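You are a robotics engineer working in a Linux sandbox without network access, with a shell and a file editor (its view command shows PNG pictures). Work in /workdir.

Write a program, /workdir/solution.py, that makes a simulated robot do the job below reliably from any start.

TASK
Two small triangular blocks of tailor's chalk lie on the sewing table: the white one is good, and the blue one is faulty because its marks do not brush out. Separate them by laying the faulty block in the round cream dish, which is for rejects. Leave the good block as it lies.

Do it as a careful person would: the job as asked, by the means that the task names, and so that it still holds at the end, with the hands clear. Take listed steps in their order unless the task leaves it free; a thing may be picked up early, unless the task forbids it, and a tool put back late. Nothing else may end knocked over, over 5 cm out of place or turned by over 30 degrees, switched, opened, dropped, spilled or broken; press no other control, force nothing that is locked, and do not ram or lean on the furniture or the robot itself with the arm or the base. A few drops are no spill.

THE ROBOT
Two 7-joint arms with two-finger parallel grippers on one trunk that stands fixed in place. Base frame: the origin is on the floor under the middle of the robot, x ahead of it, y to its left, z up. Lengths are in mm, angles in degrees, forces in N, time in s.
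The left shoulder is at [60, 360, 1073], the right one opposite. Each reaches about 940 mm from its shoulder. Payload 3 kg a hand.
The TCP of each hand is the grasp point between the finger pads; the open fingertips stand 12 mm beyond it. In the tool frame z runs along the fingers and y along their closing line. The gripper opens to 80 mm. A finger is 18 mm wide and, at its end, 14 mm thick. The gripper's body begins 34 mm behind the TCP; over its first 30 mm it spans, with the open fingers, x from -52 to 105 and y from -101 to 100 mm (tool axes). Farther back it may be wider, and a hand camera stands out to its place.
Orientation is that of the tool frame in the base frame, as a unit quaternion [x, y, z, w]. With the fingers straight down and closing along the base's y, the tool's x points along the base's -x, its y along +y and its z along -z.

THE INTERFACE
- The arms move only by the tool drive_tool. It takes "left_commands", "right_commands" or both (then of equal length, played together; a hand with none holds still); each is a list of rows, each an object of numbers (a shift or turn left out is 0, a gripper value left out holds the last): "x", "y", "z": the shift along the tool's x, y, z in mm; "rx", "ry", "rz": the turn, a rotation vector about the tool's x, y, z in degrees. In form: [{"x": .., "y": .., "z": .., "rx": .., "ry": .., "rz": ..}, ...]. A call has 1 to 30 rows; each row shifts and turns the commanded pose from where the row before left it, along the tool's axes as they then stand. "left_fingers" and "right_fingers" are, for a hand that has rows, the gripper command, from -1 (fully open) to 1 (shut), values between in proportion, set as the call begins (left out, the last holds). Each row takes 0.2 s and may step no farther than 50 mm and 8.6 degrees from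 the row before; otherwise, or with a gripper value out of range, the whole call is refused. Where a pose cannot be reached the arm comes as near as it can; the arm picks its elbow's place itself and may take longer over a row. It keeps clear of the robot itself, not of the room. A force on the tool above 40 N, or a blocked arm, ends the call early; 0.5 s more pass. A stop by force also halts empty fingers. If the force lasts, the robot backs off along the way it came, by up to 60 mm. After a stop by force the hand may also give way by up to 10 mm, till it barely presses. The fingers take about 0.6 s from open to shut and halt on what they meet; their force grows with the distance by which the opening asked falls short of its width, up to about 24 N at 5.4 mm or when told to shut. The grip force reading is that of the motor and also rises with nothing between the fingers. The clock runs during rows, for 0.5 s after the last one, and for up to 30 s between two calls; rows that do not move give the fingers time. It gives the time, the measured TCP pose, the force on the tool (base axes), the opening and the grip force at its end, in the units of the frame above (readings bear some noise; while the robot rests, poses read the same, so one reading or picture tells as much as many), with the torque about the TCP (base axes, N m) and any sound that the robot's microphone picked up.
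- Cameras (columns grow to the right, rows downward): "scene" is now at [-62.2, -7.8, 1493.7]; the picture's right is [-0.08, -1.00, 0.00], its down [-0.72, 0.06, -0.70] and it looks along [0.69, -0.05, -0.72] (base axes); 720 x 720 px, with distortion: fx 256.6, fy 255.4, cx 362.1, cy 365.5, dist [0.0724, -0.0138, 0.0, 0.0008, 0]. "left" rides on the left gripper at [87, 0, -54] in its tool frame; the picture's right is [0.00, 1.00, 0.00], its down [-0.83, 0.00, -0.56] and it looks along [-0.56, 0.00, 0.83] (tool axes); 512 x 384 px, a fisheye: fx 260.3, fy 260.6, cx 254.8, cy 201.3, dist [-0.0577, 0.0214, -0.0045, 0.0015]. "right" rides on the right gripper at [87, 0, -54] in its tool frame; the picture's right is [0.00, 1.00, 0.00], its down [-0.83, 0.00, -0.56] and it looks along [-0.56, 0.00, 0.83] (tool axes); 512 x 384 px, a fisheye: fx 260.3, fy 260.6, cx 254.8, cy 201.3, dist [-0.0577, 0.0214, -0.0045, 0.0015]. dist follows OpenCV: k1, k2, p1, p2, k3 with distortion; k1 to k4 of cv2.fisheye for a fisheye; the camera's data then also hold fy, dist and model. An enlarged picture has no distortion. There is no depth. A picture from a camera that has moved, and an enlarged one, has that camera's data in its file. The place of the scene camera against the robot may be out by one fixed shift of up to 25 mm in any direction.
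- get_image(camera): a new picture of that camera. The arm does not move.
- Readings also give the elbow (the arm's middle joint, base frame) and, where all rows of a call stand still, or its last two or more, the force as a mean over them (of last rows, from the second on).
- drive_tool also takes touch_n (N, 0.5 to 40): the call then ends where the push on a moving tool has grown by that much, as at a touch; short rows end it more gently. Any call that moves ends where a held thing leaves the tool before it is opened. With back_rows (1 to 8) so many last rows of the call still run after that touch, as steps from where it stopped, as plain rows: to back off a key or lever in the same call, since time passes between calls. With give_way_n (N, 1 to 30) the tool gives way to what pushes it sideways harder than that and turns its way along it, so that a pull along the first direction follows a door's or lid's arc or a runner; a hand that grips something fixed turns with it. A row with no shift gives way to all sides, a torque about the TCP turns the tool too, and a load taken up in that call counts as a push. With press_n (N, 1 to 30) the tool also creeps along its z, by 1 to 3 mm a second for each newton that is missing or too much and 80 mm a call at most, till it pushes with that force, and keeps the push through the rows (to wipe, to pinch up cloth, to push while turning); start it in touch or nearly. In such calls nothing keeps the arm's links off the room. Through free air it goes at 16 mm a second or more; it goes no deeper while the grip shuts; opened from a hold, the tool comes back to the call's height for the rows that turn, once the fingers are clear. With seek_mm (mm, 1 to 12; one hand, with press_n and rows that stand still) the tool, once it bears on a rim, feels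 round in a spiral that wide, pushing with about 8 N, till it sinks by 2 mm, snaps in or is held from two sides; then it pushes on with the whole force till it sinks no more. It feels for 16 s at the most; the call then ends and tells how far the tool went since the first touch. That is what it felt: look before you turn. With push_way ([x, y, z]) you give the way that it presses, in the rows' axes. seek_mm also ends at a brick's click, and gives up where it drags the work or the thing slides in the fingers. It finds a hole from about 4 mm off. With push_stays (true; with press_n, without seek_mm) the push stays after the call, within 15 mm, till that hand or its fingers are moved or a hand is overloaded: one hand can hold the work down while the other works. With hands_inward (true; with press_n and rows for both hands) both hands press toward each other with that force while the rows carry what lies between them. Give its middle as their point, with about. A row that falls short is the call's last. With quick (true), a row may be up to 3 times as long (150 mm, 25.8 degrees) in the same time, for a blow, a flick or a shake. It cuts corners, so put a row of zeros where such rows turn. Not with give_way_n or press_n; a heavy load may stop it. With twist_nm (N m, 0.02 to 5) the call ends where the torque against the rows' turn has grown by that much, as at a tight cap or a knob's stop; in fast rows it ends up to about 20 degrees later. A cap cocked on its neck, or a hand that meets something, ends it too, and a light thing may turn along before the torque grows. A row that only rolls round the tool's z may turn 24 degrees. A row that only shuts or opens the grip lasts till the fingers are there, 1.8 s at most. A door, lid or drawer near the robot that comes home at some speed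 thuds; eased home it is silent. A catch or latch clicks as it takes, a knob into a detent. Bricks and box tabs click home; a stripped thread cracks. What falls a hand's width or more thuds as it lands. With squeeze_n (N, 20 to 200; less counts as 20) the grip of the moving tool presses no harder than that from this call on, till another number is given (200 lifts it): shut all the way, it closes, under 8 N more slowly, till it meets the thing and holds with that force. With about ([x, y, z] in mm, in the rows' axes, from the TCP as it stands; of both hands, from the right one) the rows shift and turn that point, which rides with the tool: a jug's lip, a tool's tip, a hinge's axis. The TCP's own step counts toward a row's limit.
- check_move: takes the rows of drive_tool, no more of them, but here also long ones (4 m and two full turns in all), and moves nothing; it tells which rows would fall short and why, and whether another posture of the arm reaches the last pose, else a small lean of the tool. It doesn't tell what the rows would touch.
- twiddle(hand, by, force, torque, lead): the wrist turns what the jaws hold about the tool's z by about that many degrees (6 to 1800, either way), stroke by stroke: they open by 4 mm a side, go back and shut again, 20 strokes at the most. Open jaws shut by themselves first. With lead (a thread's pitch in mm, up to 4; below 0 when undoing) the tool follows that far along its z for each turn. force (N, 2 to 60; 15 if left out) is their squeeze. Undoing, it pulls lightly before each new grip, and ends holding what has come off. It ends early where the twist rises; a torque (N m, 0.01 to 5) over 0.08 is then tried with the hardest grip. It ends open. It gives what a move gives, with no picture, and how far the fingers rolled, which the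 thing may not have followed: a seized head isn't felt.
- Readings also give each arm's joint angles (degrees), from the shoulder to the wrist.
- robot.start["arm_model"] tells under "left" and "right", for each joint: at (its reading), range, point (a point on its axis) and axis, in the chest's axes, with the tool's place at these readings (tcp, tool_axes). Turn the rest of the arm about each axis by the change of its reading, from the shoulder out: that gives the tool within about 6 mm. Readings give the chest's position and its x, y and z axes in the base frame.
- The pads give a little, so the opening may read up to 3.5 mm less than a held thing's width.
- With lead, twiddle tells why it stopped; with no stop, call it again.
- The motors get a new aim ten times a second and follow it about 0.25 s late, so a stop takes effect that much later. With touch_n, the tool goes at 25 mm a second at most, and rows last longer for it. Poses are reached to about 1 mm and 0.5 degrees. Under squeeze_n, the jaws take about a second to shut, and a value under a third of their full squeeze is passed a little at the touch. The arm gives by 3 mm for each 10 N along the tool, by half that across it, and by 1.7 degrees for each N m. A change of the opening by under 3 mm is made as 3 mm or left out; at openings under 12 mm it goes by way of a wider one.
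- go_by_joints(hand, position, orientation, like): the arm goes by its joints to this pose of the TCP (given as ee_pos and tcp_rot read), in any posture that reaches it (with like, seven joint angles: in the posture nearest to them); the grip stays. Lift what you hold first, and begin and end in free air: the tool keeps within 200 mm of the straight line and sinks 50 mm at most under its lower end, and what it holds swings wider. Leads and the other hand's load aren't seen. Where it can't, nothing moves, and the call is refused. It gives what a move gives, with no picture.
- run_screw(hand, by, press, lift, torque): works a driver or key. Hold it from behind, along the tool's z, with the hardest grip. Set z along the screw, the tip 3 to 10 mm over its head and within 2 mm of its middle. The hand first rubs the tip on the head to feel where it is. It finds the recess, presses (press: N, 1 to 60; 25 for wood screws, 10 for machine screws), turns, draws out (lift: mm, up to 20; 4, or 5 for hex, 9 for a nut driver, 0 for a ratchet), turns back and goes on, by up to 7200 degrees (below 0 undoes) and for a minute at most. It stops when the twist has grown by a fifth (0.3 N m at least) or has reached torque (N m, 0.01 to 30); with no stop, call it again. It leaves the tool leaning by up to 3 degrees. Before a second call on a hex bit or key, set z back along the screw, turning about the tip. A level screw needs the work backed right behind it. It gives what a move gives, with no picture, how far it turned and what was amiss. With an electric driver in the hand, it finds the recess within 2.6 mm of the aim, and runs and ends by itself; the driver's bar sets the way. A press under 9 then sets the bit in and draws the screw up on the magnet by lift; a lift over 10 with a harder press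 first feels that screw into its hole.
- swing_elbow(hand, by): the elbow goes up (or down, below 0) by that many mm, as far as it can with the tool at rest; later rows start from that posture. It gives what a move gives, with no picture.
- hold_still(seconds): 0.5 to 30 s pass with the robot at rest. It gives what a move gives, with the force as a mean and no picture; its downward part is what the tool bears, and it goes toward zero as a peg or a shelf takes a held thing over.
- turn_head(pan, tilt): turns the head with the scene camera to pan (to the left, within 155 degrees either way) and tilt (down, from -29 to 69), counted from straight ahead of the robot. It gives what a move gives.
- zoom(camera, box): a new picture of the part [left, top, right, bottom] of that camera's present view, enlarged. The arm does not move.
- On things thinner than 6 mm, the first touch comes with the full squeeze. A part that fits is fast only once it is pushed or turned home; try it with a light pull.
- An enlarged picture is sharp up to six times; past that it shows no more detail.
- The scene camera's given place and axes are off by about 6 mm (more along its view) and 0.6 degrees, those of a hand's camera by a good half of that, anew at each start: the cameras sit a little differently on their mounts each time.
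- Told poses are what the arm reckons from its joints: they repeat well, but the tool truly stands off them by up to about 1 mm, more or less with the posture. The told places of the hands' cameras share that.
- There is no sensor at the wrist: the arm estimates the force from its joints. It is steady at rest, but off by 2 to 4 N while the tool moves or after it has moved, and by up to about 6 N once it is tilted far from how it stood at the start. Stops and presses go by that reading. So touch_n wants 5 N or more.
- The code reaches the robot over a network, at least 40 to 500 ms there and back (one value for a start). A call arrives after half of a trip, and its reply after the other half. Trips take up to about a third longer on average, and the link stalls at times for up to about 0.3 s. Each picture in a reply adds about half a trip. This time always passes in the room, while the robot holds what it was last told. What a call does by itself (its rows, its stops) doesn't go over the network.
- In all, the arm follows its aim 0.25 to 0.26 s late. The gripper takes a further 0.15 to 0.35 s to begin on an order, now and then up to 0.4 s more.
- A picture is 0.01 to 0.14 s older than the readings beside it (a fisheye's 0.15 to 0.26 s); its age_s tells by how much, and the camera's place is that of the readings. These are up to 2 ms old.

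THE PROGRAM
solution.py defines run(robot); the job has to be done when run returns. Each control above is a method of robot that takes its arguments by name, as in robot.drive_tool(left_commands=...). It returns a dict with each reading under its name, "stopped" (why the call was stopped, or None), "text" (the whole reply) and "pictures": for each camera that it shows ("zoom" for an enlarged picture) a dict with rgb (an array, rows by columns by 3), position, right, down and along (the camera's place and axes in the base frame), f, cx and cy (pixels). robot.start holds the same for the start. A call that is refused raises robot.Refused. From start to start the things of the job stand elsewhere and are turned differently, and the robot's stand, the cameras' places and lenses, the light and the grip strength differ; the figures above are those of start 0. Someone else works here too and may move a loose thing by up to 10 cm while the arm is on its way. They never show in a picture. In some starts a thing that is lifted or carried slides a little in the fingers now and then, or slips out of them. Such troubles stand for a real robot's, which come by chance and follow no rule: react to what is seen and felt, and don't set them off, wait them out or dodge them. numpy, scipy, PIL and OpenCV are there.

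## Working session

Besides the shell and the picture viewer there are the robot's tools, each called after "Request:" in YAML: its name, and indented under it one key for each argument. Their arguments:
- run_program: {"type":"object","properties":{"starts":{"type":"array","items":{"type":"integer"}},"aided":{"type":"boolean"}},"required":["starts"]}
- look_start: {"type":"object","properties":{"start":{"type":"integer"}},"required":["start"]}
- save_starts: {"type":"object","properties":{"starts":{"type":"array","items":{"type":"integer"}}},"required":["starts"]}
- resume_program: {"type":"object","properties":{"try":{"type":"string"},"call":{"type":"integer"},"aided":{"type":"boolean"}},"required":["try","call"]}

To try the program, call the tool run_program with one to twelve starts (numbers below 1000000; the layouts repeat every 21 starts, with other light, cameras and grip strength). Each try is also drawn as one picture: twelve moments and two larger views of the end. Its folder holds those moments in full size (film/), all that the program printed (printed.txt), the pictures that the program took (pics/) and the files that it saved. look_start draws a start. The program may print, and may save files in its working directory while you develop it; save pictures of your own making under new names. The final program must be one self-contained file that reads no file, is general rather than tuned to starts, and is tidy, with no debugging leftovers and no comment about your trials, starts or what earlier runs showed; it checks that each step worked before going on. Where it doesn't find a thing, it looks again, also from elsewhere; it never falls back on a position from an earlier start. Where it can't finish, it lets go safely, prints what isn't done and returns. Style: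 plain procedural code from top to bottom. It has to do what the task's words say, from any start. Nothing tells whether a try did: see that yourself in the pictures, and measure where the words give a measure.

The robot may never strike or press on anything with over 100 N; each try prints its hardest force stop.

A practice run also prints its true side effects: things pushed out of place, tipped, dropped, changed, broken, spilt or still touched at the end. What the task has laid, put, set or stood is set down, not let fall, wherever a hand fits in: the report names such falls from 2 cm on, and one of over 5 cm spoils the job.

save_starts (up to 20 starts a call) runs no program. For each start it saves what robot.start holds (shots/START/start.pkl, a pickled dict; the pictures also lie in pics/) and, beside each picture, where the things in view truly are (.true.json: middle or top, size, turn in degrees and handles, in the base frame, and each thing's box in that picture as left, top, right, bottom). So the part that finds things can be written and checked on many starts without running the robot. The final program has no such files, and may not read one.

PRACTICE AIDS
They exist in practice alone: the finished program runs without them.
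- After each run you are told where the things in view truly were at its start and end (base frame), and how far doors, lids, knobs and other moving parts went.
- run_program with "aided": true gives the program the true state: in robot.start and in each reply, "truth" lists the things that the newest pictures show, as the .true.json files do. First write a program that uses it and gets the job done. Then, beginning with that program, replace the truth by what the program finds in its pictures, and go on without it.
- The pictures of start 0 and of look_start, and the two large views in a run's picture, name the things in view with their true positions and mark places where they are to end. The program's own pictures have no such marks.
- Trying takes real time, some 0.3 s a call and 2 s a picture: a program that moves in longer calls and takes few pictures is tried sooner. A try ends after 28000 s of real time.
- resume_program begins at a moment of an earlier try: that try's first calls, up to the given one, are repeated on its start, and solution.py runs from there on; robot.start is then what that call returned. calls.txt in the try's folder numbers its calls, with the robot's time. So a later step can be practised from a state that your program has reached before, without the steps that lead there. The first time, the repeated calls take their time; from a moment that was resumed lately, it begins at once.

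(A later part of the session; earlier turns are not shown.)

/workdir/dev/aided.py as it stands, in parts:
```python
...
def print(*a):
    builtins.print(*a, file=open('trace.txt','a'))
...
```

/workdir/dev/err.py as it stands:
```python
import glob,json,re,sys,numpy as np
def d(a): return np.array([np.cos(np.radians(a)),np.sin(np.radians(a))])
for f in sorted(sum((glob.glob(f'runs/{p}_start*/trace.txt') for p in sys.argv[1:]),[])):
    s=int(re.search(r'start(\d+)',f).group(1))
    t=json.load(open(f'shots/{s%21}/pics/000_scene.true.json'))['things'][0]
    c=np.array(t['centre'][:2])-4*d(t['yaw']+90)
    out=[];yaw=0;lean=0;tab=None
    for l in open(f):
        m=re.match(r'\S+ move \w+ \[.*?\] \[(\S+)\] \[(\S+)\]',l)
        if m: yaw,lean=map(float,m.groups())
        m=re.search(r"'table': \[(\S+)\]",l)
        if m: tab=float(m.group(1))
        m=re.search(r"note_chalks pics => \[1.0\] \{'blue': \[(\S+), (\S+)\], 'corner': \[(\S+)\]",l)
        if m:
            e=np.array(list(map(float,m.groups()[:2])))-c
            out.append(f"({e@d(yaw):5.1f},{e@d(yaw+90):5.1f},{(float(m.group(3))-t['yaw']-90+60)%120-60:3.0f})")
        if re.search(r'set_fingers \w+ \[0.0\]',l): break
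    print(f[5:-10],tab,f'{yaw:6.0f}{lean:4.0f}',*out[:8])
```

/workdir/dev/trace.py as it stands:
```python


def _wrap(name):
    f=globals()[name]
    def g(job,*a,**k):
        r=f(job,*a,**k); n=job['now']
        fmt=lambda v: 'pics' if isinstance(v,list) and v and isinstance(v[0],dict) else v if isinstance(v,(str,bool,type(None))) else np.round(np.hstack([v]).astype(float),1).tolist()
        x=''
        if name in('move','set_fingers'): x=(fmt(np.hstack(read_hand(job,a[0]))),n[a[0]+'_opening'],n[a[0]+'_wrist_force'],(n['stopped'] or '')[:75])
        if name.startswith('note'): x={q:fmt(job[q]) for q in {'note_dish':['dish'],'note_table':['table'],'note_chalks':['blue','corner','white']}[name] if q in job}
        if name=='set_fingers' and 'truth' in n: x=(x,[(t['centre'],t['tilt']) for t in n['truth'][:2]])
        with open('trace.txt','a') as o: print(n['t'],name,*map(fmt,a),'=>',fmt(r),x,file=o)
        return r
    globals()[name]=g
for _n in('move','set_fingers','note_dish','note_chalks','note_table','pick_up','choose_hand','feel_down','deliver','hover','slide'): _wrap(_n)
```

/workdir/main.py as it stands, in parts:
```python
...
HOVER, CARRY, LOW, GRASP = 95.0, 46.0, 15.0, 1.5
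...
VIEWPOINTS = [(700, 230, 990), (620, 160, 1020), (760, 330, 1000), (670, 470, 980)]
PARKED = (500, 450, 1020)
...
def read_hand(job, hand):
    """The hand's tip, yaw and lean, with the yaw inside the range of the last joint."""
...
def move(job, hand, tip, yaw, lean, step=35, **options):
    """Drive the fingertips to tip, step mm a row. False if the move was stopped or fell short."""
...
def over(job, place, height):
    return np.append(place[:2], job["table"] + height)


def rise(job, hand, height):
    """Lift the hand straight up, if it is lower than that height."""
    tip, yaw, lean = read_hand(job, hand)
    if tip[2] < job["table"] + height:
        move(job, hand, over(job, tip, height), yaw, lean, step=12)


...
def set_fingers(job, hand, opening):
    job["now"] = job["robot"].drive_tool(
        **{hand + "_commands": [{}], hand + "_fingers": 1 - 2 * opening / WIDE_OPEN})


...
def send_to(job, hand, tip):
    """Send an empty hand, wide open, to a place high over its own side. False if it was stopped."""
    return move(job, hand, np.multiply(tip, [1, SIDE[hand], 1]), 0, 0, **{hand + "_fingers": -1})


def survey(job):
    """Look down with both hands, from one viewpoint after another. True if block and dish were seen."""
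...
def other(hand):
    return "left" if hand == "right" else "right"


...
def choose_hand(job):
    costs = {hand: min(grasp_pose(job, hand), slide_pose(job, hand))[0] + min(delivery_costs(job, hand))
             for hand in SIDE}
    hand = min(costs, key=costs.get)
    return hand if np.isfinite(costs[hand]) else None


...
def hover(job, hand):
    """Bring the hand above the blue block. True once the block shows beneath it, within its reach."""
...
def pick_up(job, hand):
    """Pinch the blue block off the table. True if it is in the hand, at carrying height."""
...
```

Request:
run_program:
  starts: [211,212,216,221,222,223,224,225,226,227,228,229]

```text
start 211: the program ran to its end; ended at 73 s after 41 calls; force stops 0; side effects: none; picture: runs/014_start211/film.png
truly, at the start (base frame, mm): tailor chalk middle [818.0, 44.0, 753.0], turned 46.0 degrees; button dish middle [670.0, -19.0, 767.0], turned 90.0 degrees; tailor chalk middle [671.0, 473.0, 753.0], turned 151.0 degrees
truly, at the end (base frame, mm): tailor chalk middle [669.0, -13.0, 760.0], turned 58.0 degrees; button dish middle [670.0, -19.0, 767.0], turned 90.0 degrees; tailor chalk middle [671.0, 473.0, 753.0], turned 151.0 degrees; pen cap middle [864.0, -317.0, 757.0], turned -18.0 degrees; felt pen middle [882.0, -258.0, 756.0], turned -18.0 degrees; stitch length dial middle [1044.0, -91.0, 984.0], turned to 100.0 degrees (shut 0.0, open 200.0); stitch selector dial middle [1043.0, -122.0, 904.0], turned to 60.0 degrees (shut 0.0, open 180.0); reverse lever middle [1045.0, -74.0, 910.0], slid to -0.0 (shut 0.0, open 20.0); thread tension dial middle [1071.0, 104.0, 1020.0], turned to 41.1 degrees (shut 0.0, open 110.0); stitch width dial middle [1071.0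, -93.0, 1020.0], turned to 0.0 degrees (shut 0.0, open 88.0); bobbin middle [1009.0, 283.0, 760.0], turned -90.0 degrees; empty bobbin middle [1009.0, 330.0, 760.0], turned -90.0 degrees; bobbin cover middle [1053.0, 140.0, 822.0], slid to 0.0 (shut 0.0, open 32.0); lint brush middle [1011.0, -300.0, 754.0], turned 10.0 degrees; sewing pedal middle [959.0, -460.0, 787.0], turned to -0.0 degrees (shut 0.0, open 12.0); fabric swatch middle [939.0, 458.0, 750.0], its own corners [[856.0, 501.0, 750.0], [862.0, 413.0, 750.0], [1021.0, 417.0, 750.0], [1015.0, 505.0, 750.0]], 100% lying open
truly, parts that move: stitch length dial turns from 0 (shut) to 200 (open) degrees: 100 at the start, 100 to 100 on the way, 100 at the end; stitch selector dial turns from 0 (shut) to 180 (open) degrees: 60 at the start, 60 to 60 on the way, 60 at the end; reverse lever slides from 0 (shut) to 20 (open) mm: -0 at the start, -0 to -0 on the way, -0 at the end; stitch width dial turns from 0 (shut) to 88 (open) degrees: 0 at the start, 0 to 0 on the way, 0 at the end; sewing pedal turns from 0 (shut) to 12 (open) degrees: -0 at the start, -0 to -0 on the way, -0 at the end; handwheel turns from 0 (shut) to 360 (open) degrees: -0 at the start, -0 to -0 on the way, -0 at the end; winder spindle turns from 0 (shut) to 360 (open) degrees: 0 at the start, 0 to 0 on the way, 0 at the end; needle position dial turns from 0 (shut) to 48 (open) degrees: 24 at the start, 24 to 24 on the way, 24 at the end
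Done: the blue block lies in the dish.

start 212: the program ran to its end; ended at 98 s after 47 calls; force stops 0; side effects: none; picture: runs/014_start212/film.png
truly, at the start (base frame, mm): tailor chalk middle [732.0, 135.0, 753.0], turned -48.0 degrees; button dish middle [727.0, -480.0, 767.0], turned -104.0 degrees; tailor chalk middle [664.0, -204.0, 753.0], turned -127.0 degrees
truly, at the end (base frame, mm): tailor chalk middle [729.0, -472.0, 760.0], turned -40.0 degrees; button dish middle [727.0, -480.0, 767.0], turned -104.0 degrees; tailor chalk middle [664.0, -204.0, 753.0], turned -127.0 degrees; felt pen middle [882.0, -308.0, 756.0], turned -18.0 degrees; pen cap middle [864.0, -367.0, 757.0], turned -18.0 degrees; stitch length dial middle [1044.0, -141.0, 984.0], turned to 100.0 degrees (shut 0.0, open 200.0); stitch selector dial middle [1043.0, -172.0, 904.0], turned to 60.0 degrees (shut 0.0, open 180.0); reverse lever middle [1045.0, -124.0, 910.0], slid to -0.0 (shut 0.0, open 20.0); fabric swatch middle [939.0, 408.0, 750.0], its own corners [[856.0, 451.0, 750.0], [862.0, 363.0, 750.0], [1021.0, 367.0, 750.0], [1015.0, 455.0, 750.0]], 100% lying open; bobbin middle [1009.0, 233.0, 760.0], turned -90.0 degrees; empty bobbin middle [1009.0, 280.0, 760.0], turned -90.0 degrees; empty bobbin middle [1009.0, 328.0, 760.0], turned -90.0 degrees; bobbin tray middle [1030.0, 280.0, 756.0], turned -90.0 degrees; lint brush middle [1011.0, -350.0, 754.0], turned 10.0 degrees; bobbin cover middle [1053.0, 90.0, 822.0], slid to 0.0 (shut 0.0, open 32.0); power switch middle [1098.0, -247.0, 855.0], slid to -0.0 (shut 0.0, open 9.0)
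truly, parts that move: bobbin cover slides from 0 (shut) to 32 (open) mm: 0 at the start, 0 to 0 on the way, 0 at the end; stitch length dial turns from 0 (shut) to 200 (open) degrees: 100 at the start, 100 to 100 on the way, 100 at the end; stitch selector dial turns from 0 (shut) to 180 (open) degrees: 60 at the start, 60 to 60 on the way, 60 at the end; reverse lever slides from 0 (shut) to 20 (open) mm: -0 at the start, -0 to -0 on the way, -0 at the end; handwheel turns from 0 (shut) to 360 (open) degrees: -0 at the start, -0 to -0 on the way, -0 at the end; sewing pedal turns from 0 (shut) to 12 (open) degrees: -0 at the start, -0 to -0 on the way, -0 at the end; needle bar slides from 0 (shut) to 26 (open) mm: 0 at the start, 0 to 0 on the way, 0 at the end; presser foot slides from 0 (shut) to 9 (open) mm: 8 at the start, 8 to 8 on the way, 8 at the end
Done: the blue block lies in the dish.

start 216: the program ran to its end; ended at 84 s after 41 calls; force stops 0; side effects: none; picture: runs/014_start216/film.png
truly, at the start (base frame, mm): tailor chalk middle [852.0, 230.0, 753.0], turned -136.0 degrees; button dish middle [817.0, 22.0, 767.0], turned 95.0 degrees; tailor chalk middle [685.0, 342.0, 753.0], turned 10.0 degrees; pen cap middle [914.0, -267.0, 757.0], turned -18.0 degrees; felt pen middle [932.0, -209.0, 756.0], turned -18.0 degrees
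truly, at the end (base frame, mm): tailor chalk middle [818.0, 15.0, 760.0], turned -146.0 degrees; button dish middle [817.0, 22.0, 767.0], turned 95.0 degrees; tailor chalk middle [685.0, 342.0, 753.0], turned 10.0 degrees; pen cap middle [914.0, -267.0, 757.0], turned -18.0 degrees; felt pen middle [932.0, -209.0, 756.0], turned -18.0 degrees; sewing pedal middle [1009.0, -410.0, 787.0], turned to -0.0 degrees (shut 0.0, open 12.0); thread tension dial middle [1121.0, 154.0, 1020.0], turned to 41.1 degrees (shut 0.0, open 110.0); foot control middle [1010.0, -410.0, 763.0], turned -90.0 degrees; stitch selector dial middle [1093.0, -72.0, 904.0], turned to 60.0 degrees (shut 0.0, open 180.0); stitch length dial middle [1094.0, -41.0, 984.0], turned to 100.0 degrees (shut 0.0, open 200.0); lint brush middle [1061.0, -250.0, 754.0], turned 10.0 degrees; bobbin cover middle [1103.0, 190.0, 822.0], slid to 0.0 (shut 0.0, open 32.0); bobbin middle [1059.0, 332.0, 760.0], turned -90.0 degrees
truly, parts that move: sewing pedal turns from 0 (shut) to 12 (open) degrees: -0 at the start, -0 to -0 on the way, -0 at the end; stitch selector dial turns from 0 (shut) to 180 (open) degrees: 60 at the start, 60 to 60 on the way, 60 at the end; stitch length dial turns from 0 (shut) to 200 (open) degrees: 100 at the start, 100 to 100 on the way, 100 at the end; thread tension dial turns from 0 (shut) to 110 (open) degrees: 41.1 at the start, 41.1 to 41.1 on the way, 41.1 at the end; bobbin cover slides from 0 (shut) to 32 (open) mm: 0 at the start, 0 to 0 on the way, 0 at the end; needle bar slides from 0 (shut) to 26 (open) mm: 0 at the start, 0 to 0 on the way, 0 at the end; presser foot slides from 0 (shut) to 9 (open) mm: 8 at the start, 8 to 8 on the way, 8 at the end; accessory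 drawer slides from 0 (shut) to 95 (open) mm: 0 at the start, 0 to 0 on the way, 0 at the end
Done: the blue block lies in the dish.

start 221: the program ran to its end; ended at 86 s after 46 calls; force stops 0; side effects: none; picture: runs/014_start221/film.png
truly, at the start (base frame, mm): tailor chalk middle [851.0, -203.0, 753.0], turned -62.0 degrees; button dish middle [692.0, -182.0, 767.0], turned -95.0 degrees; tailor chalk middle [668.0, 282.0, 753.0], turned -111.0 degrees
truly, at the end (base frame, mm): tailor chalk middle [697.0, -176.0, 760.0], turned -74.0 degrees; button dish middle [692.0, -182.0, 767.0], turned -95.0 degrees; tailor chalk middle [668.0, 282.0, 753.0], turned -111.0 degrees; pen cap middle [914.0, -317.0, 757.0], turned -18.0 degrees; felt pen middle [932.0, -258.0, 756.0], turned -18.0 degrees; stitch length dial middle [1094.0, -91.0, 984.0], turned to 100.0 degrees (shut 0.0, open 200.0); stitch selector dial middle [1093.0, -122.0, 904.0], turned to 60.0 degrees (shut 0.0, open 180.0); reverse lever middle [1095.0, -74.0, 910.0], slid to -0.0 (shut 0.0, open 20.0); bobbin middle [1059.0, 283.0, 760.0], turned -90.0 degrees; sewing pedal middle [1009.0, -460.0, 787.0], turned to -0.0 degrees (shut 0.0, open 12.0); empty bobbin middle [1059.0, 330.0, 760.0], turned -90.0 degrees; fabric swatch middle [989.0, 458.0, 750.0], its own corners [[906.0, 501.0, 750.0], [912.0, 413.0, 750.0], [1071.0, 417.0, 750.0], [1065.0, 505.0, 750.0]], 100% lying open; lint brush middle [1061.0, -300.0, 754.0], turned 10.0 degrees
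truly, parts that move: stitch length dial turns from 0 (shut) to 200 (open) degrees: 100 at the start, 100 to 100 on the way, 100 at the end; stitch selector dial turns from 0 (shut) to 180 (open) degrees: 60 at the start, 60 to 60 on the way, 60 at the end; reverse lever slides from 0 (shut) to 20 (open) mm: -0 at the start, -0 to -0 on the way, -0 at the end; sewing pedal turns from 0 (shut) to 12 (open) degrees: -0 at the start, -0 to -0 on the way, -0 at the end; power switch slides from 0 (shut) to 9 (open) mm: -0 at the start, -0 to -0 on the way, -0 at the end; handwheel turns from 0 (shut) to 360 (open) degrees: -0 at the start, -0 to -0 on the way, -0 at the end; accessory drawer slides from 0 (shut) to 95 (open) mm: 0 at the start, 0 to 0 on the way, 0 at the end; bobbin cover slides from 0 (shut) to 32 (open) mm: 0 at the start, 0 to 0 on the way, 0 at the end
Done: the blue block lies in the dish.

start 222: the program ran to its end; ended at 47 s after 29 calls; force stops 0; side effects: none; picture: runs/014_start222/film.png
truly, at the start (base frame, mm): tailor chalk middle [744.0, -203.0, 753.0], turned 109.0 degrees; button dish middle [659.0, -366.0, 767.0], turned -114.0 degrees; tailor chalk middle [801.0, -42.0, 753.0], turned -75.0 degrees; stitch length dial middle [1044.0, -41.0, 984.0], turned to 100.0 degrees (shut 0.0, open 200.0)
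truly, at the end (base frame, mm): tailor chalk middle [657.0, -372.0, 760.0], turned 120.0 degrees; button dish middle [659.0, -366.0, 767.0], turned -114.0 degrees; tailor chalk middle [801.0, -42.0, 753.0], turned -75.0 degrees; pen cap middle [864.0, -267.0, 757.0], turned -18.0 degrees; felt pen middle [882.0, -208.0, 756.0], turned -18.0 degrees; thread tension dial middle [1071.0, 154.0, 1020.0], turned to 41.1 degrees (shut 0.0, open 110.0); sewing pedal middle [959.0, -410.0, 787.0], turned to -0.0 degrees (shut 0.0, open 12.0); stitch selector dial middle [1043.0, -72.0, 904.0], turned to 60.0 degrees (shut 0.0, open 180.0); stitch length dial middle [1044.0, -41.0, 984.0], turned to 100.0 degrees (shut 0.0, open 200.0); foot control middle [960.0, -410.0, 763.0], turned -90.0 degrees; bobbin cover middle [1053.0, 190.0, 822.0], slid to 0.0 (shut 0.0, open 32.0); lint brush middle [1011.0, -250.0, 754.0], turned 10.0 degrees; bobbin middle [1009.0, 333.0, 760.0], turned -90.0 degrees; needle position dial middle [1071.0, 67.0, 1020.0], turned to 24.0 degrees (shut 0.0, open 48.0); reverse lever middle [1045.0, -24.0, 910.0], slid to -0.0 (shut 0.0, open 20.0); stitch width dial middle [1071.0, -43.0, 1020.0], turned to 0.0 degrees (shut 0.0, open 88.0)
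truly, parts that move: stitch length dial turns from 0 (shut) to 200 (open) degrees: 100 at the start, 100 to 100 on the way, 100 at the end; bobbin cover slides from 0 (shut) to 32 (open) mm: 0 at the start, 0 to 0 on the way, 0 at the end; reverse lever slides from 0 (shut) to 20 (open) mm: -0 at the start, -0 to -0 on the way, -0 at the end; presser foot slides from 0 (shut) to 9 (open) mm: 8 at the start, 8 to 8 on the way, 8 at the end; sewing pedal turns from 0 (shut) to 12 (open) degrees: -0 at the start, -0 to -0 on the way, -0 at the end; stitch selector dial turns from 0 (shut) to 180 (open) degrees: 60 at the start, 60 to 60 on the way, 60 at the end; handwheel turns from 0 (shut) to 360 (open) degrees: -0 at the start, -0 to -0 on the way, -0 at the end; needle bar slides from 0 (shut) to 26 (open) mm: 0 at the start, 0 to 0 on the way, 0 at the end
Done: the blue block lies in the dish.

start 223: the program ran to its end; ended at 122 s after 64 calls; force stops 0; side effects: none; picture: runs/014_start223/film.png
truly, at the start (base frame, mm): tailor chalk middle [873.0, 333.0, 753.0], turned -96.0 degrees; button dish middle [737.0, -34.0, 767.0], turned 143.0 degrees; tailor chalk middle [745.0, 494.0, 753.0], turned 134.0 degrees; pen cap middle [914.0, -267.0, 757.0], turned -18.0 degrees; felt pen middle [932.0, -209.0, 756.0], turned -18.0 degrees
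truly, at the end (base frame, mm): tailor chalk middle [744.0, -32.0, 760.0], turned -91.0 degrees; button dish middle [737.0, -35.0, 767.0], turned 144.0 degrees; tailor chalk middle [745.0, 494.0, 753.0], turned 134.0 degrees; pen cap middle [914.0, -267.0, 757.0], turned -18.0 degrees; felt pen middle [932.0, -209.0, 756.0], turned -18.0 degrees; sewing pedal middle [1009.0, -410.0, 787.0], turned to -0.0 degrees (shut 0.0, open 12.0); foot control middle [1010.0, -410.0, 763.0], turned -90.0 degrees; stitch selector dial middle [1093.0, -72.0, 904.0], turned to 60.0 degrees (shut 0.0, open 180.0); stitch length dial middle [1094.0, -41.0, 984.0], turned to 100.0 degrees (shut 0.0, open 200.0); lint brush middle [1061.0, -250.0, 754.0], turned 10.0 degrees; bobbin cover middle [1103.0, 190.0, 822.0], slid to 0.0 (shut 0.0, open 32.0); bobbin middle [1059.0, 332.0, 760.0], turned -90.0 degrees
truly, parts that move: sewing pedal turns from 0 (shut) to 12 (open) degrees: -0 at the start, -0 to -0 on the way, -0 at the end; stitch selector dial turns from 0 (shut) to 180 (open) degrees: 60 at the start, 60 to 60 on the way, 60 at the end; stitch length dial turns from 0 (shut) to 200 (open) degrees: 100 at the start, 100 to 100 on the way, 100 at the end; bobbin cover slides from 0 (shut) to 32 (open) mm: 0 at the start, 0 to 0 on the way, 0 at the end; needle bar slides from 0 (shut) to 26 (open) mm: 0 at the start, 0 to 0 on the way, 0 at the end; presser foot slides from 0 (shut) to 9 (open) mm: 8 at the start, 8 to 8 on the way, 8 at the end; feed dog slides from -3 (shut) to 3 (open) mm: -0 at the start, -0 to -0 on the way, -0 at the end; accessory drawer slides from 0 (shut) to 95 (open) mm: 0 at the start, 0 to 0 on the way, 0 at the end
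Done: the blue block lies in the dish.

start 224: the program ran to its end; ended at 48 s after 29 calls; force stops 0; side effects: none; picture: runs/014_start224/film.png
truly, at the start (base frame, mm): tailor chalk middle [712.0, 102.0, 753.0], turned -17.0 degrees; button dish middle [704.0, -129.0, 767.0], turned 120.0 degrees; tailor chalk middle [788.0, 41.0, 753.0], turned -125.0 degrees; pen cap middle [914.0, -317.0, 757.0], turned -18.0 degrees; felt pen middle [932.0, -259.0, 756.0], turned -18.0 degrees
truly, at the end (base frame, mm): tailor chalk middle [706.0, -128.0, 760.0], turned -9.0 degrees; button dish middle [704.0, -129.0, 767.0], turned 120.0 degrees; tailor chalk middle [788.0, 41.0, 753.0], turned -125.0 degrees; pen cap middle [914.0, -317.0, 757.0], turned -18.0 degrees; felt pen middle [932.0, -259.0, 756.0], turned -18.0 degrees; stitch length dial middle [1094.0, -91.0, 984.0], turned to 100.0 degrees (shut 0.0, open 200.0); stitch selector dial middle [1093.0, -122.0, 904.0], turned to 60.0 degrees (shut 0.0, open 180.0); bobbin middle [1059.0, 282.0, 760.0], turned -90.0 degrees; sewing pedal middle [1009.0, -460.0, 787.0], turned to -0.0 degrees (shut 0.0, open 12.0); empty bobbin middle [1059.0, 330.0, 760.0], turned -90.0 degrees; fabric swatch middle [989.0, 458.0, 750.0], its own corners [[906.0, 501.0, 750.0], [912.0, 413.0, 750.0], [1071.0, 416.0, 750.0], [1065.0, 505.0, 750.0]], 100% lying open; lint brush middle [1061.0, -300.0, 754.0], turned 10.0 degrees
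truly, parts that move: stitch length dial turns from 0 (shut) to 200 (open) degrees: 100 at the start, 100 to 100 on the way, 100 at the end; stitch selector dial turns from 0 (shut) to 180 (open) degrees: 60 at the start, 60 to 60 on the way, 60 at the end; reverse lever slides from 0 (shut) to 20 (open) mm: -0 at the start, -0 to -0 on the way, -0 at the end; sewing pedal turns from 0 (shut) to 12 (open) degrees: -0 at the start, -0 to -0 on the way, -0 at the end; bobbin cover slides from 0 (shut) to 32 (open) mm: 0 at the start, 0 to 0 on the way, 0 at the end; accessory drawer slides from 0 (shut) to 95 (open) mm: 0 at the start, 0 to 0 on the way, 0 at the end
Done: the blue block lies in the dish.

start 225: the program ran to its end; ended at 47 s after 30 calls; force stops 0; side effects: none; picture: runs/014_start225/film.png
truly, at the start (base frame, mm): tailor chalk middle [839.0, 224.0, 753.0], turned -133.0 degrees; button dish middle [765.0, 54.0, 767.0], turned -160.0 degrees; tailor chalk middle [621.0, 450.0, 753.0], turned -73.0 degrees; stitch length dial middle [1044.0, -141.0, 984.0], turned to 100.0 degrees (shut 0.0, open 200.0); felt pen middle [882.0, -309.0, 756.0], turned -18.0 degrees; pen cap middle [864.0, -367.0, 757.0], turned -18.0 degrees; reverse lever middle [1045.0, -124.0, 910.0], slid to -0.0 (shut 0.0, open 20.0); stitch selector dial middle [1043.0, -172.0, 904.0], turned to 60.0 degrees (shut 0.0, open 180.0); needle position dial middle [1071.0, -33.0, 1020.0], turned to 24.0 degrees (shut 0.0, open 48.0)
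truly, at the end (base frame, mm): tailor chalk middle [768.0, 45.0, 760.0], turned -143.0 degrees; button dish middle [765.0, 54.0, 767.0], turned -160.0 degrees; tailor chalk middle [621.0, 450.0, 753.0], turned -73.0 degrees; felt pen middle [882.0, -309.0, 756.0], turned -18.0 degrees; pen cap middle [864.0, -367.0, 757.0], turned -18.0 degrees; stitch length dial middle [1044.0, -141.0, 984.0], turned to 100.0 degrees (shut 0.0, open 200.0); stitch selector dial middle [1043.0, -172.0, 904.0], turned to 60.0 degrees (shut 0.0, open 180.0); reverse lever middle [1045.0, -124.0, 910.0], slid to -0.0 (shut 0.0, open 20.0); stitch width dial middle [1071.0, -144.0, 1020.0], turned to 0.0 degrees (shut 0.0, open 88.0); fabric swatch middle [939.0, 408.0, 750.0], its own corners [[856.0, 451.0, 750.0], [862.0, 363.0, 750.0], [1021.0, 366.0, 750.0], [1015.0, 455.0, 750.0]], 100% lying open; bobbin middle [1009.0, 232.0, 760.0], turned -90.0 degrees; empty bobbin middle [1009.0, 280.0, 760.0], turned -90.0 degrees; empty bobbin middle [1009.0, 328.0, 760.0], turned -90.0 degrees; thread tension dial middle [1071.0, 54.0, 1020.0], turned to 41.1 degrees (shut 0.0, open 110.0); bobbin tray middle [1030.0, 280.0, 756.0], turned -90.0 degrees; lint brush middle [1011.0, -350.0, 754.0], turned 10.0 degrees
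truly, parts that move: stitch length dial turns from 0 (shut) to 200 (open) degrees: 100 at the start, 100 to 100 on the way, 100 at the end; reverse lever slides from 0 (shut) to 20 (open) mm: -0 at the start, -0 to -0 on the way, -0 at the end; stitch selector dial turns from 0 (shut) to 180 (open) degrees: 60 at the start, 60 to 60 on the way, 60 at the end; needle position dial turns from 0 (shut) to 48 (open) degrees: 24 at the start, 24 to 24 on the way, 24 at the end; handwheel turns from 0 (shut) to 360 (open) degrees: -0 at the start, -0 to -0 on the way, -0 at the end; sewing pedal turns from 0 (shut) to 12 (open) degrees: -0 at the start, -0 to -0 on the way, -0 at the end; thread tension dial turns from 0 (shut) to 110 (open) degrees: 41.1 at the start, 41.1 to 41.1 on the way, 41.1 at the end; bobbin cover slides from 0 (shut) to 32 (open) mm: 0 at the start, 0 to 0 on the way, 0 at the end
Done: the blue block lies in the dish.

start 226: the program ran to its end; ended at 60 s after 29 calls; force stops 0; side effects: none; picture: runs/014_start226/film.png
truly, at the start (base frame, mm): tailor chalk middle [746.0, 70.0, 753.0], turned -17.0 degrees; button dish middle [700.0, -221.0, 767.0], turned -113.0 degrees; tailor chalk middle [720.0, 145.0, 753.0], turned -100.0 degrees
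truly, at the end (base frame, mm): tailor chalk middle [699.0, -222.0, 760.0], turned -17.0 degrees; button dish middle [700.0, -221.0, 767.0], turned -113.0 degrees; tailor chalk middle [720.0, 145.0, 753.0], turned -100.0 degrees; pen cap middle [914.0, -317.0, 757.0], turned -18.0 degrees; felt pen middle [932.0, -259.0, 756.0], turned -18.0 degrees; stitch length dial middle [1094.0, -91.0, 984.0], turned to 100.0 degrees (shut 0.0, open 200.0); stitch selector dial middle [1093.0, -122.0, 904.0], turned to 60.0 degrees (shut 0.0, open 180.0); reverse lever middle [1095.0, -74.0, 910.0], slid to -0.0 (shut 0.0, open 20.0); bobbin middle [1059.0, 282.0, 760.0], turned -90.0 degrees; thread tension dial middle [1121.0, 104.0, 1020.0], turned to 41.1 degrees (shut 0.0, open 110.0); sewing pedal middle [1009.0, -460.0, 787.0], turned to -0.0 degrees (shut 0.0, open 12.0); stitch width dial middle [1121.0, -94.0, 1020.0], turned to 0.0 degrees (shut 0.0, open 88.0); empty bobbin middle [1059.0, 330.0, 760.0], turned -90.0 degrees; fabric swatch middle [989.0, 458.0, 750.0], its own corners [[906.0, 501.0, 750.0], [912.0, 413.0, 750.0], [1071.0, 416.0, 750.0], [1065.0, 505.0, 750.0]], 100% lying open; lint brush middle [1061.0, -300.0, 754.0], turned 10.0 degrees
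truly, parts that move: thread tension dial turns from 0 (shut) to 110 (open) degrees: 41.1 at the start, 41.1 to 41.1 on the way, 41.1 at the end; stitch length dial turns from 0 (shut) to 200 (open) degrees: 100 at the start, 100 to 100 on the way, 100 at the end; stitch selector dial turns from 0 (shut) to 180 (open) degrees: 60 at the start, 60 to 60 on the way, 60 at the end; reverse lever slides from 0 (shut) to 20 (open) mm: -0 at the start, -0 to -0 on the way, -0 at the end; sewing pedal turns from 0 (shut) to 12 (open) degrees: -0 at the start, -0 to -0 on the way, -0 at the end; stitch width dial turns from 0 (shut) to 88 (open) degrees: 0 at the start, 0 to 0 on the way, 0 at the end; bobbin cover slides from 0 (shut) to 32 (open) mm: 0 at the start, 0 to 0 on the way, 0 at the end; accessory drawer slides from 0 (shut) to 95 (open) mm: 0 at the start, 0 to 0 on the way, 0 at the end
Done: the blue block lies in the dish.

start 227: the program ran to its end; ended at 46 s after 29 calls; force stops 0; side effects: none; picture: runs/014_start227/film.png
truly, at the start (base frame, mm): tailor chalk middle [748.0, -55.0, 753.0], turned 152.0 degrees; button dish middle [779.0, -249.0, 767.0], turned 120.0 degrees; tailor chalk middle [828.0, -63.0, 753.0], turned -84.0 degrees
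truly, at the end (base frame, mm): tailor chalk middle [779.0, -249.0, 760.0], turned 158.0 degrees; button dish middle [779.0, -249.0, 767.0], turned 120.0 degrees; tailor chalk middle [828.0, -63.0, 753.0], turned -84.0 degrees; pen cap middle [914.0, -267.0, 757.0], turned -18.0 degrees; felt pen middle [932.0, -209.0, 756.0], turned -18.0 degrees; sewing pedal middle [1009.0, -410.0, 787.0], turned to -0.0 degrees (shut 0.0, open 12.0); foot control middle [1010.0, -410.0, 763.0], turned -90.0 degrees; stitch selector dial middle [1093.0, -72.0, 904.0], turned to 60.0 degrees (shut 0.0, open 180.0); stitch length dial middle [1094.0, -41.0, 984.0], turned to 100.0 degrees (shut 0.0, open 200.0); lint brush middle [1061.0, -250.0, 754.0], turned 10.0 degrees; bobbin cover middle [1103.0, 190.0, 822.0], slid to 0.0 (shut 0.0, open 32.0); bobbin middle [1059.0, 332.0, 760.0], turned -90.0 degrees
truly, parts that move: bobbin cover slides from 0 (shut) to 32 (open) mm: 0 at the start, 0 to 0 on the way, 0 at the end; sewing pedal turns from 0 (shut) to 12 (open) degrees: -0 at the start, -0 to -0 on the way, -0 at the end; stitch selector dial turns from 0 (shut) to 180 (open) degrees: 60 at the start, 60 to 60 on the way, 60 at the end; stitch length dial turns from 0 (shut) to 200 (open) degrees: 100 at the start, 100 to 100 on the way, 100 at the end; reverse lever slides from 0 (shut) to 20 (open) mm: -0 at the start, -0 to -0 on the way, -0 at the end; accessory drawer slides from 0 (shut) to 95 (open) mm: 0 at the start, 0 to 0 on the way, 0 at the end; power switch slides from 0 (shut) to 9 (open) mm: -0 at the start, -0 to -0 on the way, -0 at the end; handwheel turns from 0 (shut) to 360 (open) degrees: -0 at the start, -0 to -0 on the way, -0 at the end
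Done: the blue block lies in the dish.

start 228: the program ran to its end; ended at 50 s after 29 calls; force stops 0; side effects: none; picture: runs/014_start228/film.png
truly, at the start (base frame, mm): tailor chalk middle [721.0, -4.0, 753.0], turned 84.0 degrees; button dish middle [667.0, -297.0, 767.0], turned -87.0 degrees; tailor chalk middle [670.0, 115.0, 753.0], turned 12.0 degrees
truly, at the end (base frame, mm): tailor chalk middle [662.0, -293.0, 760.0], turned 96.0 degrees; button dish middle [667.0, -297.0, 767.0], turned -87.0 degrees; tailor chalk middle [670.0, 115.0, 753.0], turned 12.0 degrees; pen cap middle [864.0, -317.0, 757.0], turned -18.0 degrees; felt pen middle [882.0, -259.0, 756.0], turned -18.0 degrees; stitch length dial middle [1044.0, -91.0, 984.0], turned to 100.0 degrees (shut 0.0, open 200.0); stitch selector dial middle [1043.0, -122.0, 904.0], turned to 60.0 degrees (shut 0.0, open 180.0); reverse lever middle [1045.0, -74.0, 910.0], slid to -0.0 (shut 0.0, open 20.0); thread tension dial middle [1071.0, 104.0, 1020.0], turned to 41.1 degrees (shut 0.0, open 110.0); bobbin middle [1009.0, 282.0, 760.0], turned -90.0 degrees; empty bobbin middle [1009.0, 330.0, 760.0], turned -90.0 degrees; lint brush middle [1011.0, -300.0, 754.0], turned 10.0 degrees; bobbin cover middle [1053.0, 140.0, 822.0], slid to 0.0 (shut 0.0, open 32.0); sewing pedal middle [959.0, -460.0, 787.0], turned to -0.0 degrees (shut 0.0, open 12.0); fabric swatch middle [939.0, 458.0, 750.0], its own corners [[856.0, 501.0, 750.0], [862.0, 413.0, 750.0], [1021.0, 416.0, 750.0], [1015.0, 505.0, 750.0]], 100% lying open; empty bobbin middle [1009.0, 378.0, 760.0], turned -90.0 degrees
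truly, parts that move: bobbin cover slides from 0 (shut) to 32 (open) mm: 0 at the start, 0 to 0 on the way, 0 at the end; presser foot slides from 0 (shut) to 9 (open) mm: 8 at the start, 8 to 8 on the way, 8 at the end; stitch length dial turns from 0 (shut) to 200 (open) degrees: 100 at the start, 100 to 100 on the way, 100 at the end; stitch selector dial turns from 0 (shut) to 180 (open) degrees: 60 at the start, 60 to 60 on the way, 60 at the end; reverse lever slides from 0 (shut) to 20 (open) mm: -0 at the start, -0 to -0 on the way, -0 at the end; sewing pedal turns from 0 (shut) to 12 (open) degrees: -0 at the start, -0 to -0 on the way, -0 at the end; handwheel turns from 0 (shut) to 360 (open) degrees: -0 at the start, -0 to -0 on the way, -0 at the end; power switch slides from 0 (shut) to 9 (open) mm: -0 at the start, -0 to -0 on the way, -0 at the end
Done: the blue block lies in the dish.

start 229: the program ran to its end; ended at 56 s after 29 calls; force stops 0; side effects: none; picture: runs/014_start229/film.png
truly, at the start (base frame, mm): tailor chalk middle [881.0, 336.0, 753.0], turned -38.0 degrees; button dish middle [719.0, 19.0, 767.0], turned -149.0 degrees; tailor chalk middle [679.0, 389.0, 753.0], turned -63.0 degrees; pen cap middle [914.0, -317.0, 757.0], turned -18.0 degrees; felt pen middle [932.0, -258.0, 756.0], turned -18.0 degrees
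truly, at the end (base frame, mm): tailor chalk middle [721.0, 28.0, 760.0], turned -28.0 degrees; button dish middle [719.0, 19.0, 767.0], turned -149.0 degrees; tailor chalk middle [679.0, 389.0, 753.0], turned -63.0 degrees; pen cap middle [914.0, -317.0, 757.0], turned -18.0 degrees; felt pen middle [932.0, -258.0, 756.0], turned -18.0 degrees; stitch length dial middle [1094.0, -91.0, 984.0], turned to 100.0 degrees (shut 0.0, open 200.0); stitch selector dial middle [1093.0, -122.0, 904.0], turned to 60.0 degrees (shut 0.0, open 180.0); reverse lever middle [1095.0, -74.0, 910.0], slid to -0.0 (shut 0.0, open 20.0); bobbin middle [1059.0, 283.0, 760.0], turned -90.0 degrees; sewing pedal middle [1009.0, -460.0, 787.0], turned to -0.0 degrees (shut 0.0, open 12.0); empty bobbin middle [1059.0, 330.0, 760.0], turned -90.0 degrees; lint brush middle [1061.0, -300.0, 754.0], turned 10.0 degrees; fabric swatch middle [989.0, 458.0, 750.0], its own corners [[906.0, 501.0, 750.0], [912.0, 413.0, 750.0], [1071.0, 417.0, 750.0], [1065.0, 505.0, 750.0]], 100% lying open
truly, parts that move: stitch length dial turns from 0 (shut) to 200 (open) degrees: 100 at the start, 100 to 100 on the way, 100 at the end; stitch selector dial turns from 0 (shut) to 180 (open) degrees: 60 at the start, 60 to 60 on the way, 60 at the end; reverse lever slides from 0 (shut) to 20 (open) mm: -0 at the start, -0 to -0 on the way, -0 at the end; sewing pedal turns from 0 (shut) to 12 (open) degrees: -0 at the start, -0 to -0 on the way, -0 at the end; bobbin cover slides from 0 (shut) to 32 (open) mm: 0 at the start, 0 to 0 on the way, 0 at the end; needle bar slides from 0 (shut) to 26 (open) mm: 0 at the start, 0 to 0 on the way, 0 at the end; presser foot slides from 0 (shut) to 9 (open)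 mm: 8 at the start, 8 to 8 on the way, 8 at the end; feed dog slides from -3 (shut) to 3 (open) mm: -0 at the start, -0 to -0 on the way, -0 at the end
Done: the blue block lies in the dish.
```

```bash
cd /workdir && cp main.py dev/main_v2.py && cat > dev/events.py <<'E'
import glob,re,sys
for f in sorted(sum((glob.glob(f'runs/{p}_start*/trace.txt') for p in sys.argv[1:]),[])):
    o=[];last=None;L=open(f).read().splitlines()
    for i,l in enumerate(L):
        w=l.split()
        if l.startswith('==='): o=[];continue
        if w[1]=='choose_hand': o.append('|'+w[3][0].upper())
        if w[1]=='feel_down': o.append('t'+w[-1].strip('[]'))
        if w[1]=='note_table': o.append('T'+w[-1].strip('[]}'))
        if w[1]=='slide': o.append('SLIDE')
        if w[1]=='set_fingers' and w[3]=='[0.0]': m=re.search(r', (\S+)\], (\S+), \[',l);o.append(f'grip{m.group(2)}@{float(m.group(1)):.0f}')
        if w[1]=='set_fingers' and w[3]=='[45.0]': o.append('rel')
        if w[1]=='move' and '=> False' in l and not(i+1<len(L) and 'feel_down' in L[i+1]): o.append('STOP('+re.search(r'False \((\[.*?\])',l).group(1)+l.split('hand):')[-1][-40:-2]*('hand):' in l)+')')
        if w[1]=='move' and re.search(r'\[(620.0|760.0|670.0), -?(160|330|470)',l): o.append('VIEW')
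        if w[1] in('hover','pick_up') and 'False' in l: o.append(w[1]+'X')
        m=re.search(r"note_chalks pics => \[1.0\] \{'blue': \[(\S+), (\S+)\]",l)
        if m:
            p=tuple(map(float,m.groups()))
            if last and abs(p[0]-last[0])+abs(p[1]-last[1])>15: o.append(f'({p[0]:.0f},{p[1]:.0f})')
            last=p
    print(f[14:-10],*o)
E
python3 dev/events.py 014; python3 dev/err.py 014 | cut -c1-105
```

```text
211 T752.9 |L pick_upX (862,84) |L t-2.7 grip37.4@18 t11.9 rel (672,-6)
212 T748.6 |R t1.9 grip36.9@15 STOP([729.8, -202.9, 796.4, 16.8, 12.2]eld thing left the tool; the commanded) (732,-166) |R t-0.1 grip36.9@0 t11.3 rel (729,-479)
216 T747.7 |L (823,292) pick_upX |L t2.6 grip37.2@-0 t9.5 rel (821,22)
221 T751.6 |R t-0.8 grip37.1@3 STOP([845.3, -210.1, 796.7, -2.7, 3.3]ld thing left the tool; the commanded ) pick_upX |R t0.0 grip37.1@3 t10.6 rel (694,-176)
222 T749.7 |R t0.9 grip37.2@-0 t8.4 rel (659,-374)
223 T751.6 |L t-1.4 grip37.2@9 STOP([867.4, 336.5, 796.0, 23.6, 9.2]d thing left the tool; the commanded p) pick_upX |L t-0.2 grip37.2@9 STOP([826.9, 224.3, 797.1, 26.7, 8.9]d thing left the tool; the commanded p) (845,249) |L t0.0 grip37.2@3 t9.9 rel (741,-27)
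224 T749.7 |R t0.9 grip37.4@9 t8.1 rel (707,-129)
225 T755.9 |L t-5.5 grip37.1@-0 t10.1 rel (770,58)
226 T748.4 |R t1.7 grip37.5@12 t9.6 rel (698,-225)
227 T750.1 |R t0.3 grip37.4@-0 t8.2 rel (782,-246)
228 T748.9 |R t1.8 grip37.2@-0 t7.5 rel (665,-292)
229 T753.0 |L t-2.1 grip37.2@12 t9.0 rel (721,31)
014_start211 752.9     -7  18 ( -3.1,  2.1,  1) ( -4.1,  0.1,  0) ( 40.8, 42.6,  7) ( 34.1, 44.7,  7) ( 3
014_start212 748.6     13  15 (  0.4, -0.1, -1) (  2.2,  0.3,  1) (  4.4, -0.3,  2) (  1.9, -0.5,  2)
014_start216 747.7    -23   0 ( -1.5,  2.5,  1) (  0.3,  0.9,  0) (-41.6, 49.6, -6) (-30.5, 59.3, -6) (-4
014_start221 751.6     -3   3 ( -2.5, -1.3,  0) ( -1.2, -0.8, -1) ( -1.0, -0.8, -0) (  0.4, -1.0, -0)
014_start222 749.7    -12   0 ( -0.5, -1.7, -0) ( -0.8, -1.7, -1) (  0.5, -0.5, -1) (  0.1, -0.2, -2)
014_start223 751.6     24   9 ( -1.4, -1.6, -0) ( -0.9,  0.2, -0) ( -2.1,  0.8, -1) ( -0.5,  0.9, -2)
014_start224 749.7    -17   9 ( -2.0, -0.4,  0) (  0.4,  0.3,  0) (  1.1,  1.2,  1) ( -1.1,  1.1, -0)
014_start225 755.9    -13   0 ( -5.5,  0.4, -1) ( -5.3,  0.8, -1) ( -7.1,  1.0, -2) ( -0.2,  0.8, -1)
014_start226 748.4    -17  12 ( -1.2, -0.4,  0) (  0.0, -0.3,  0) (  1.7,  0.3, -1) ( -1.0,  0.4, -1)
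014_start227 750.1    -29   0 (  0.2,  0.3, -1) (  0.4, -0.0, -1) (  0.7, -0.1, -0) (  1.2,  0.0, -1)
014_start228 748.9     24   0 (  0.3, -2.3,  0) ( -0.1,  0.2,  0) (  2.4,  0.2,  0) (  0.5,  0.0,  0)
014_start229 753.0     22  12 ( -5.9, -2.4,  0) ( -2.7, -1.1, -0) ( -4.1, -1.2,  2) ( -0.9, -0.9,  2)
```

```bash
cd /workdir && cat > dev/rim.py <<'E'

_real_run=run
def run(robot):
    job = {"robot": robot, "now": robot.start, "offsets": {}}
    R=54+(int(abs(robot.start['left_ee_pos'][0])*10)%9)*2.5
    for _ in range(3):
        survey(job)
        hand=choose_hand(job)
        send_to(job,other(hand),PARKED)
        if hover(job,hand) and pick_up(job,hand):
            tip,yaw,lean=read_hand(job,hand)
            w=tip[:2]-job['dish']
            if move(job,hand,over(job,job['dish']+R*w/norm(w),CARRY),yaw,lean,step=20):
                set_fingers(job,hand,58); break
        rise(job,hand,HOVER)
    rise(job,hand,HOVER)
    send_to(job,hand,VIEWPOINTS[0])
    T=robot.get_image(camera=hand)['truth']
    print('prelude',hand,R,[(t['centre'],t['tilt']) for t in T[:2]], round(norm(np.subtract(T[0]['centre'],T[1]['centre'])[:2])))
    with open('trace.txt','a') as o: print('=========== real',file=o)
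    class W:
        start=job['now']
        def __getattr__(s,k): return getattr(robot,k)
    _real_run(W())
E
cat main.py dev/trace.py dev/rim.py > solution.py
```

```text
(no output)
```

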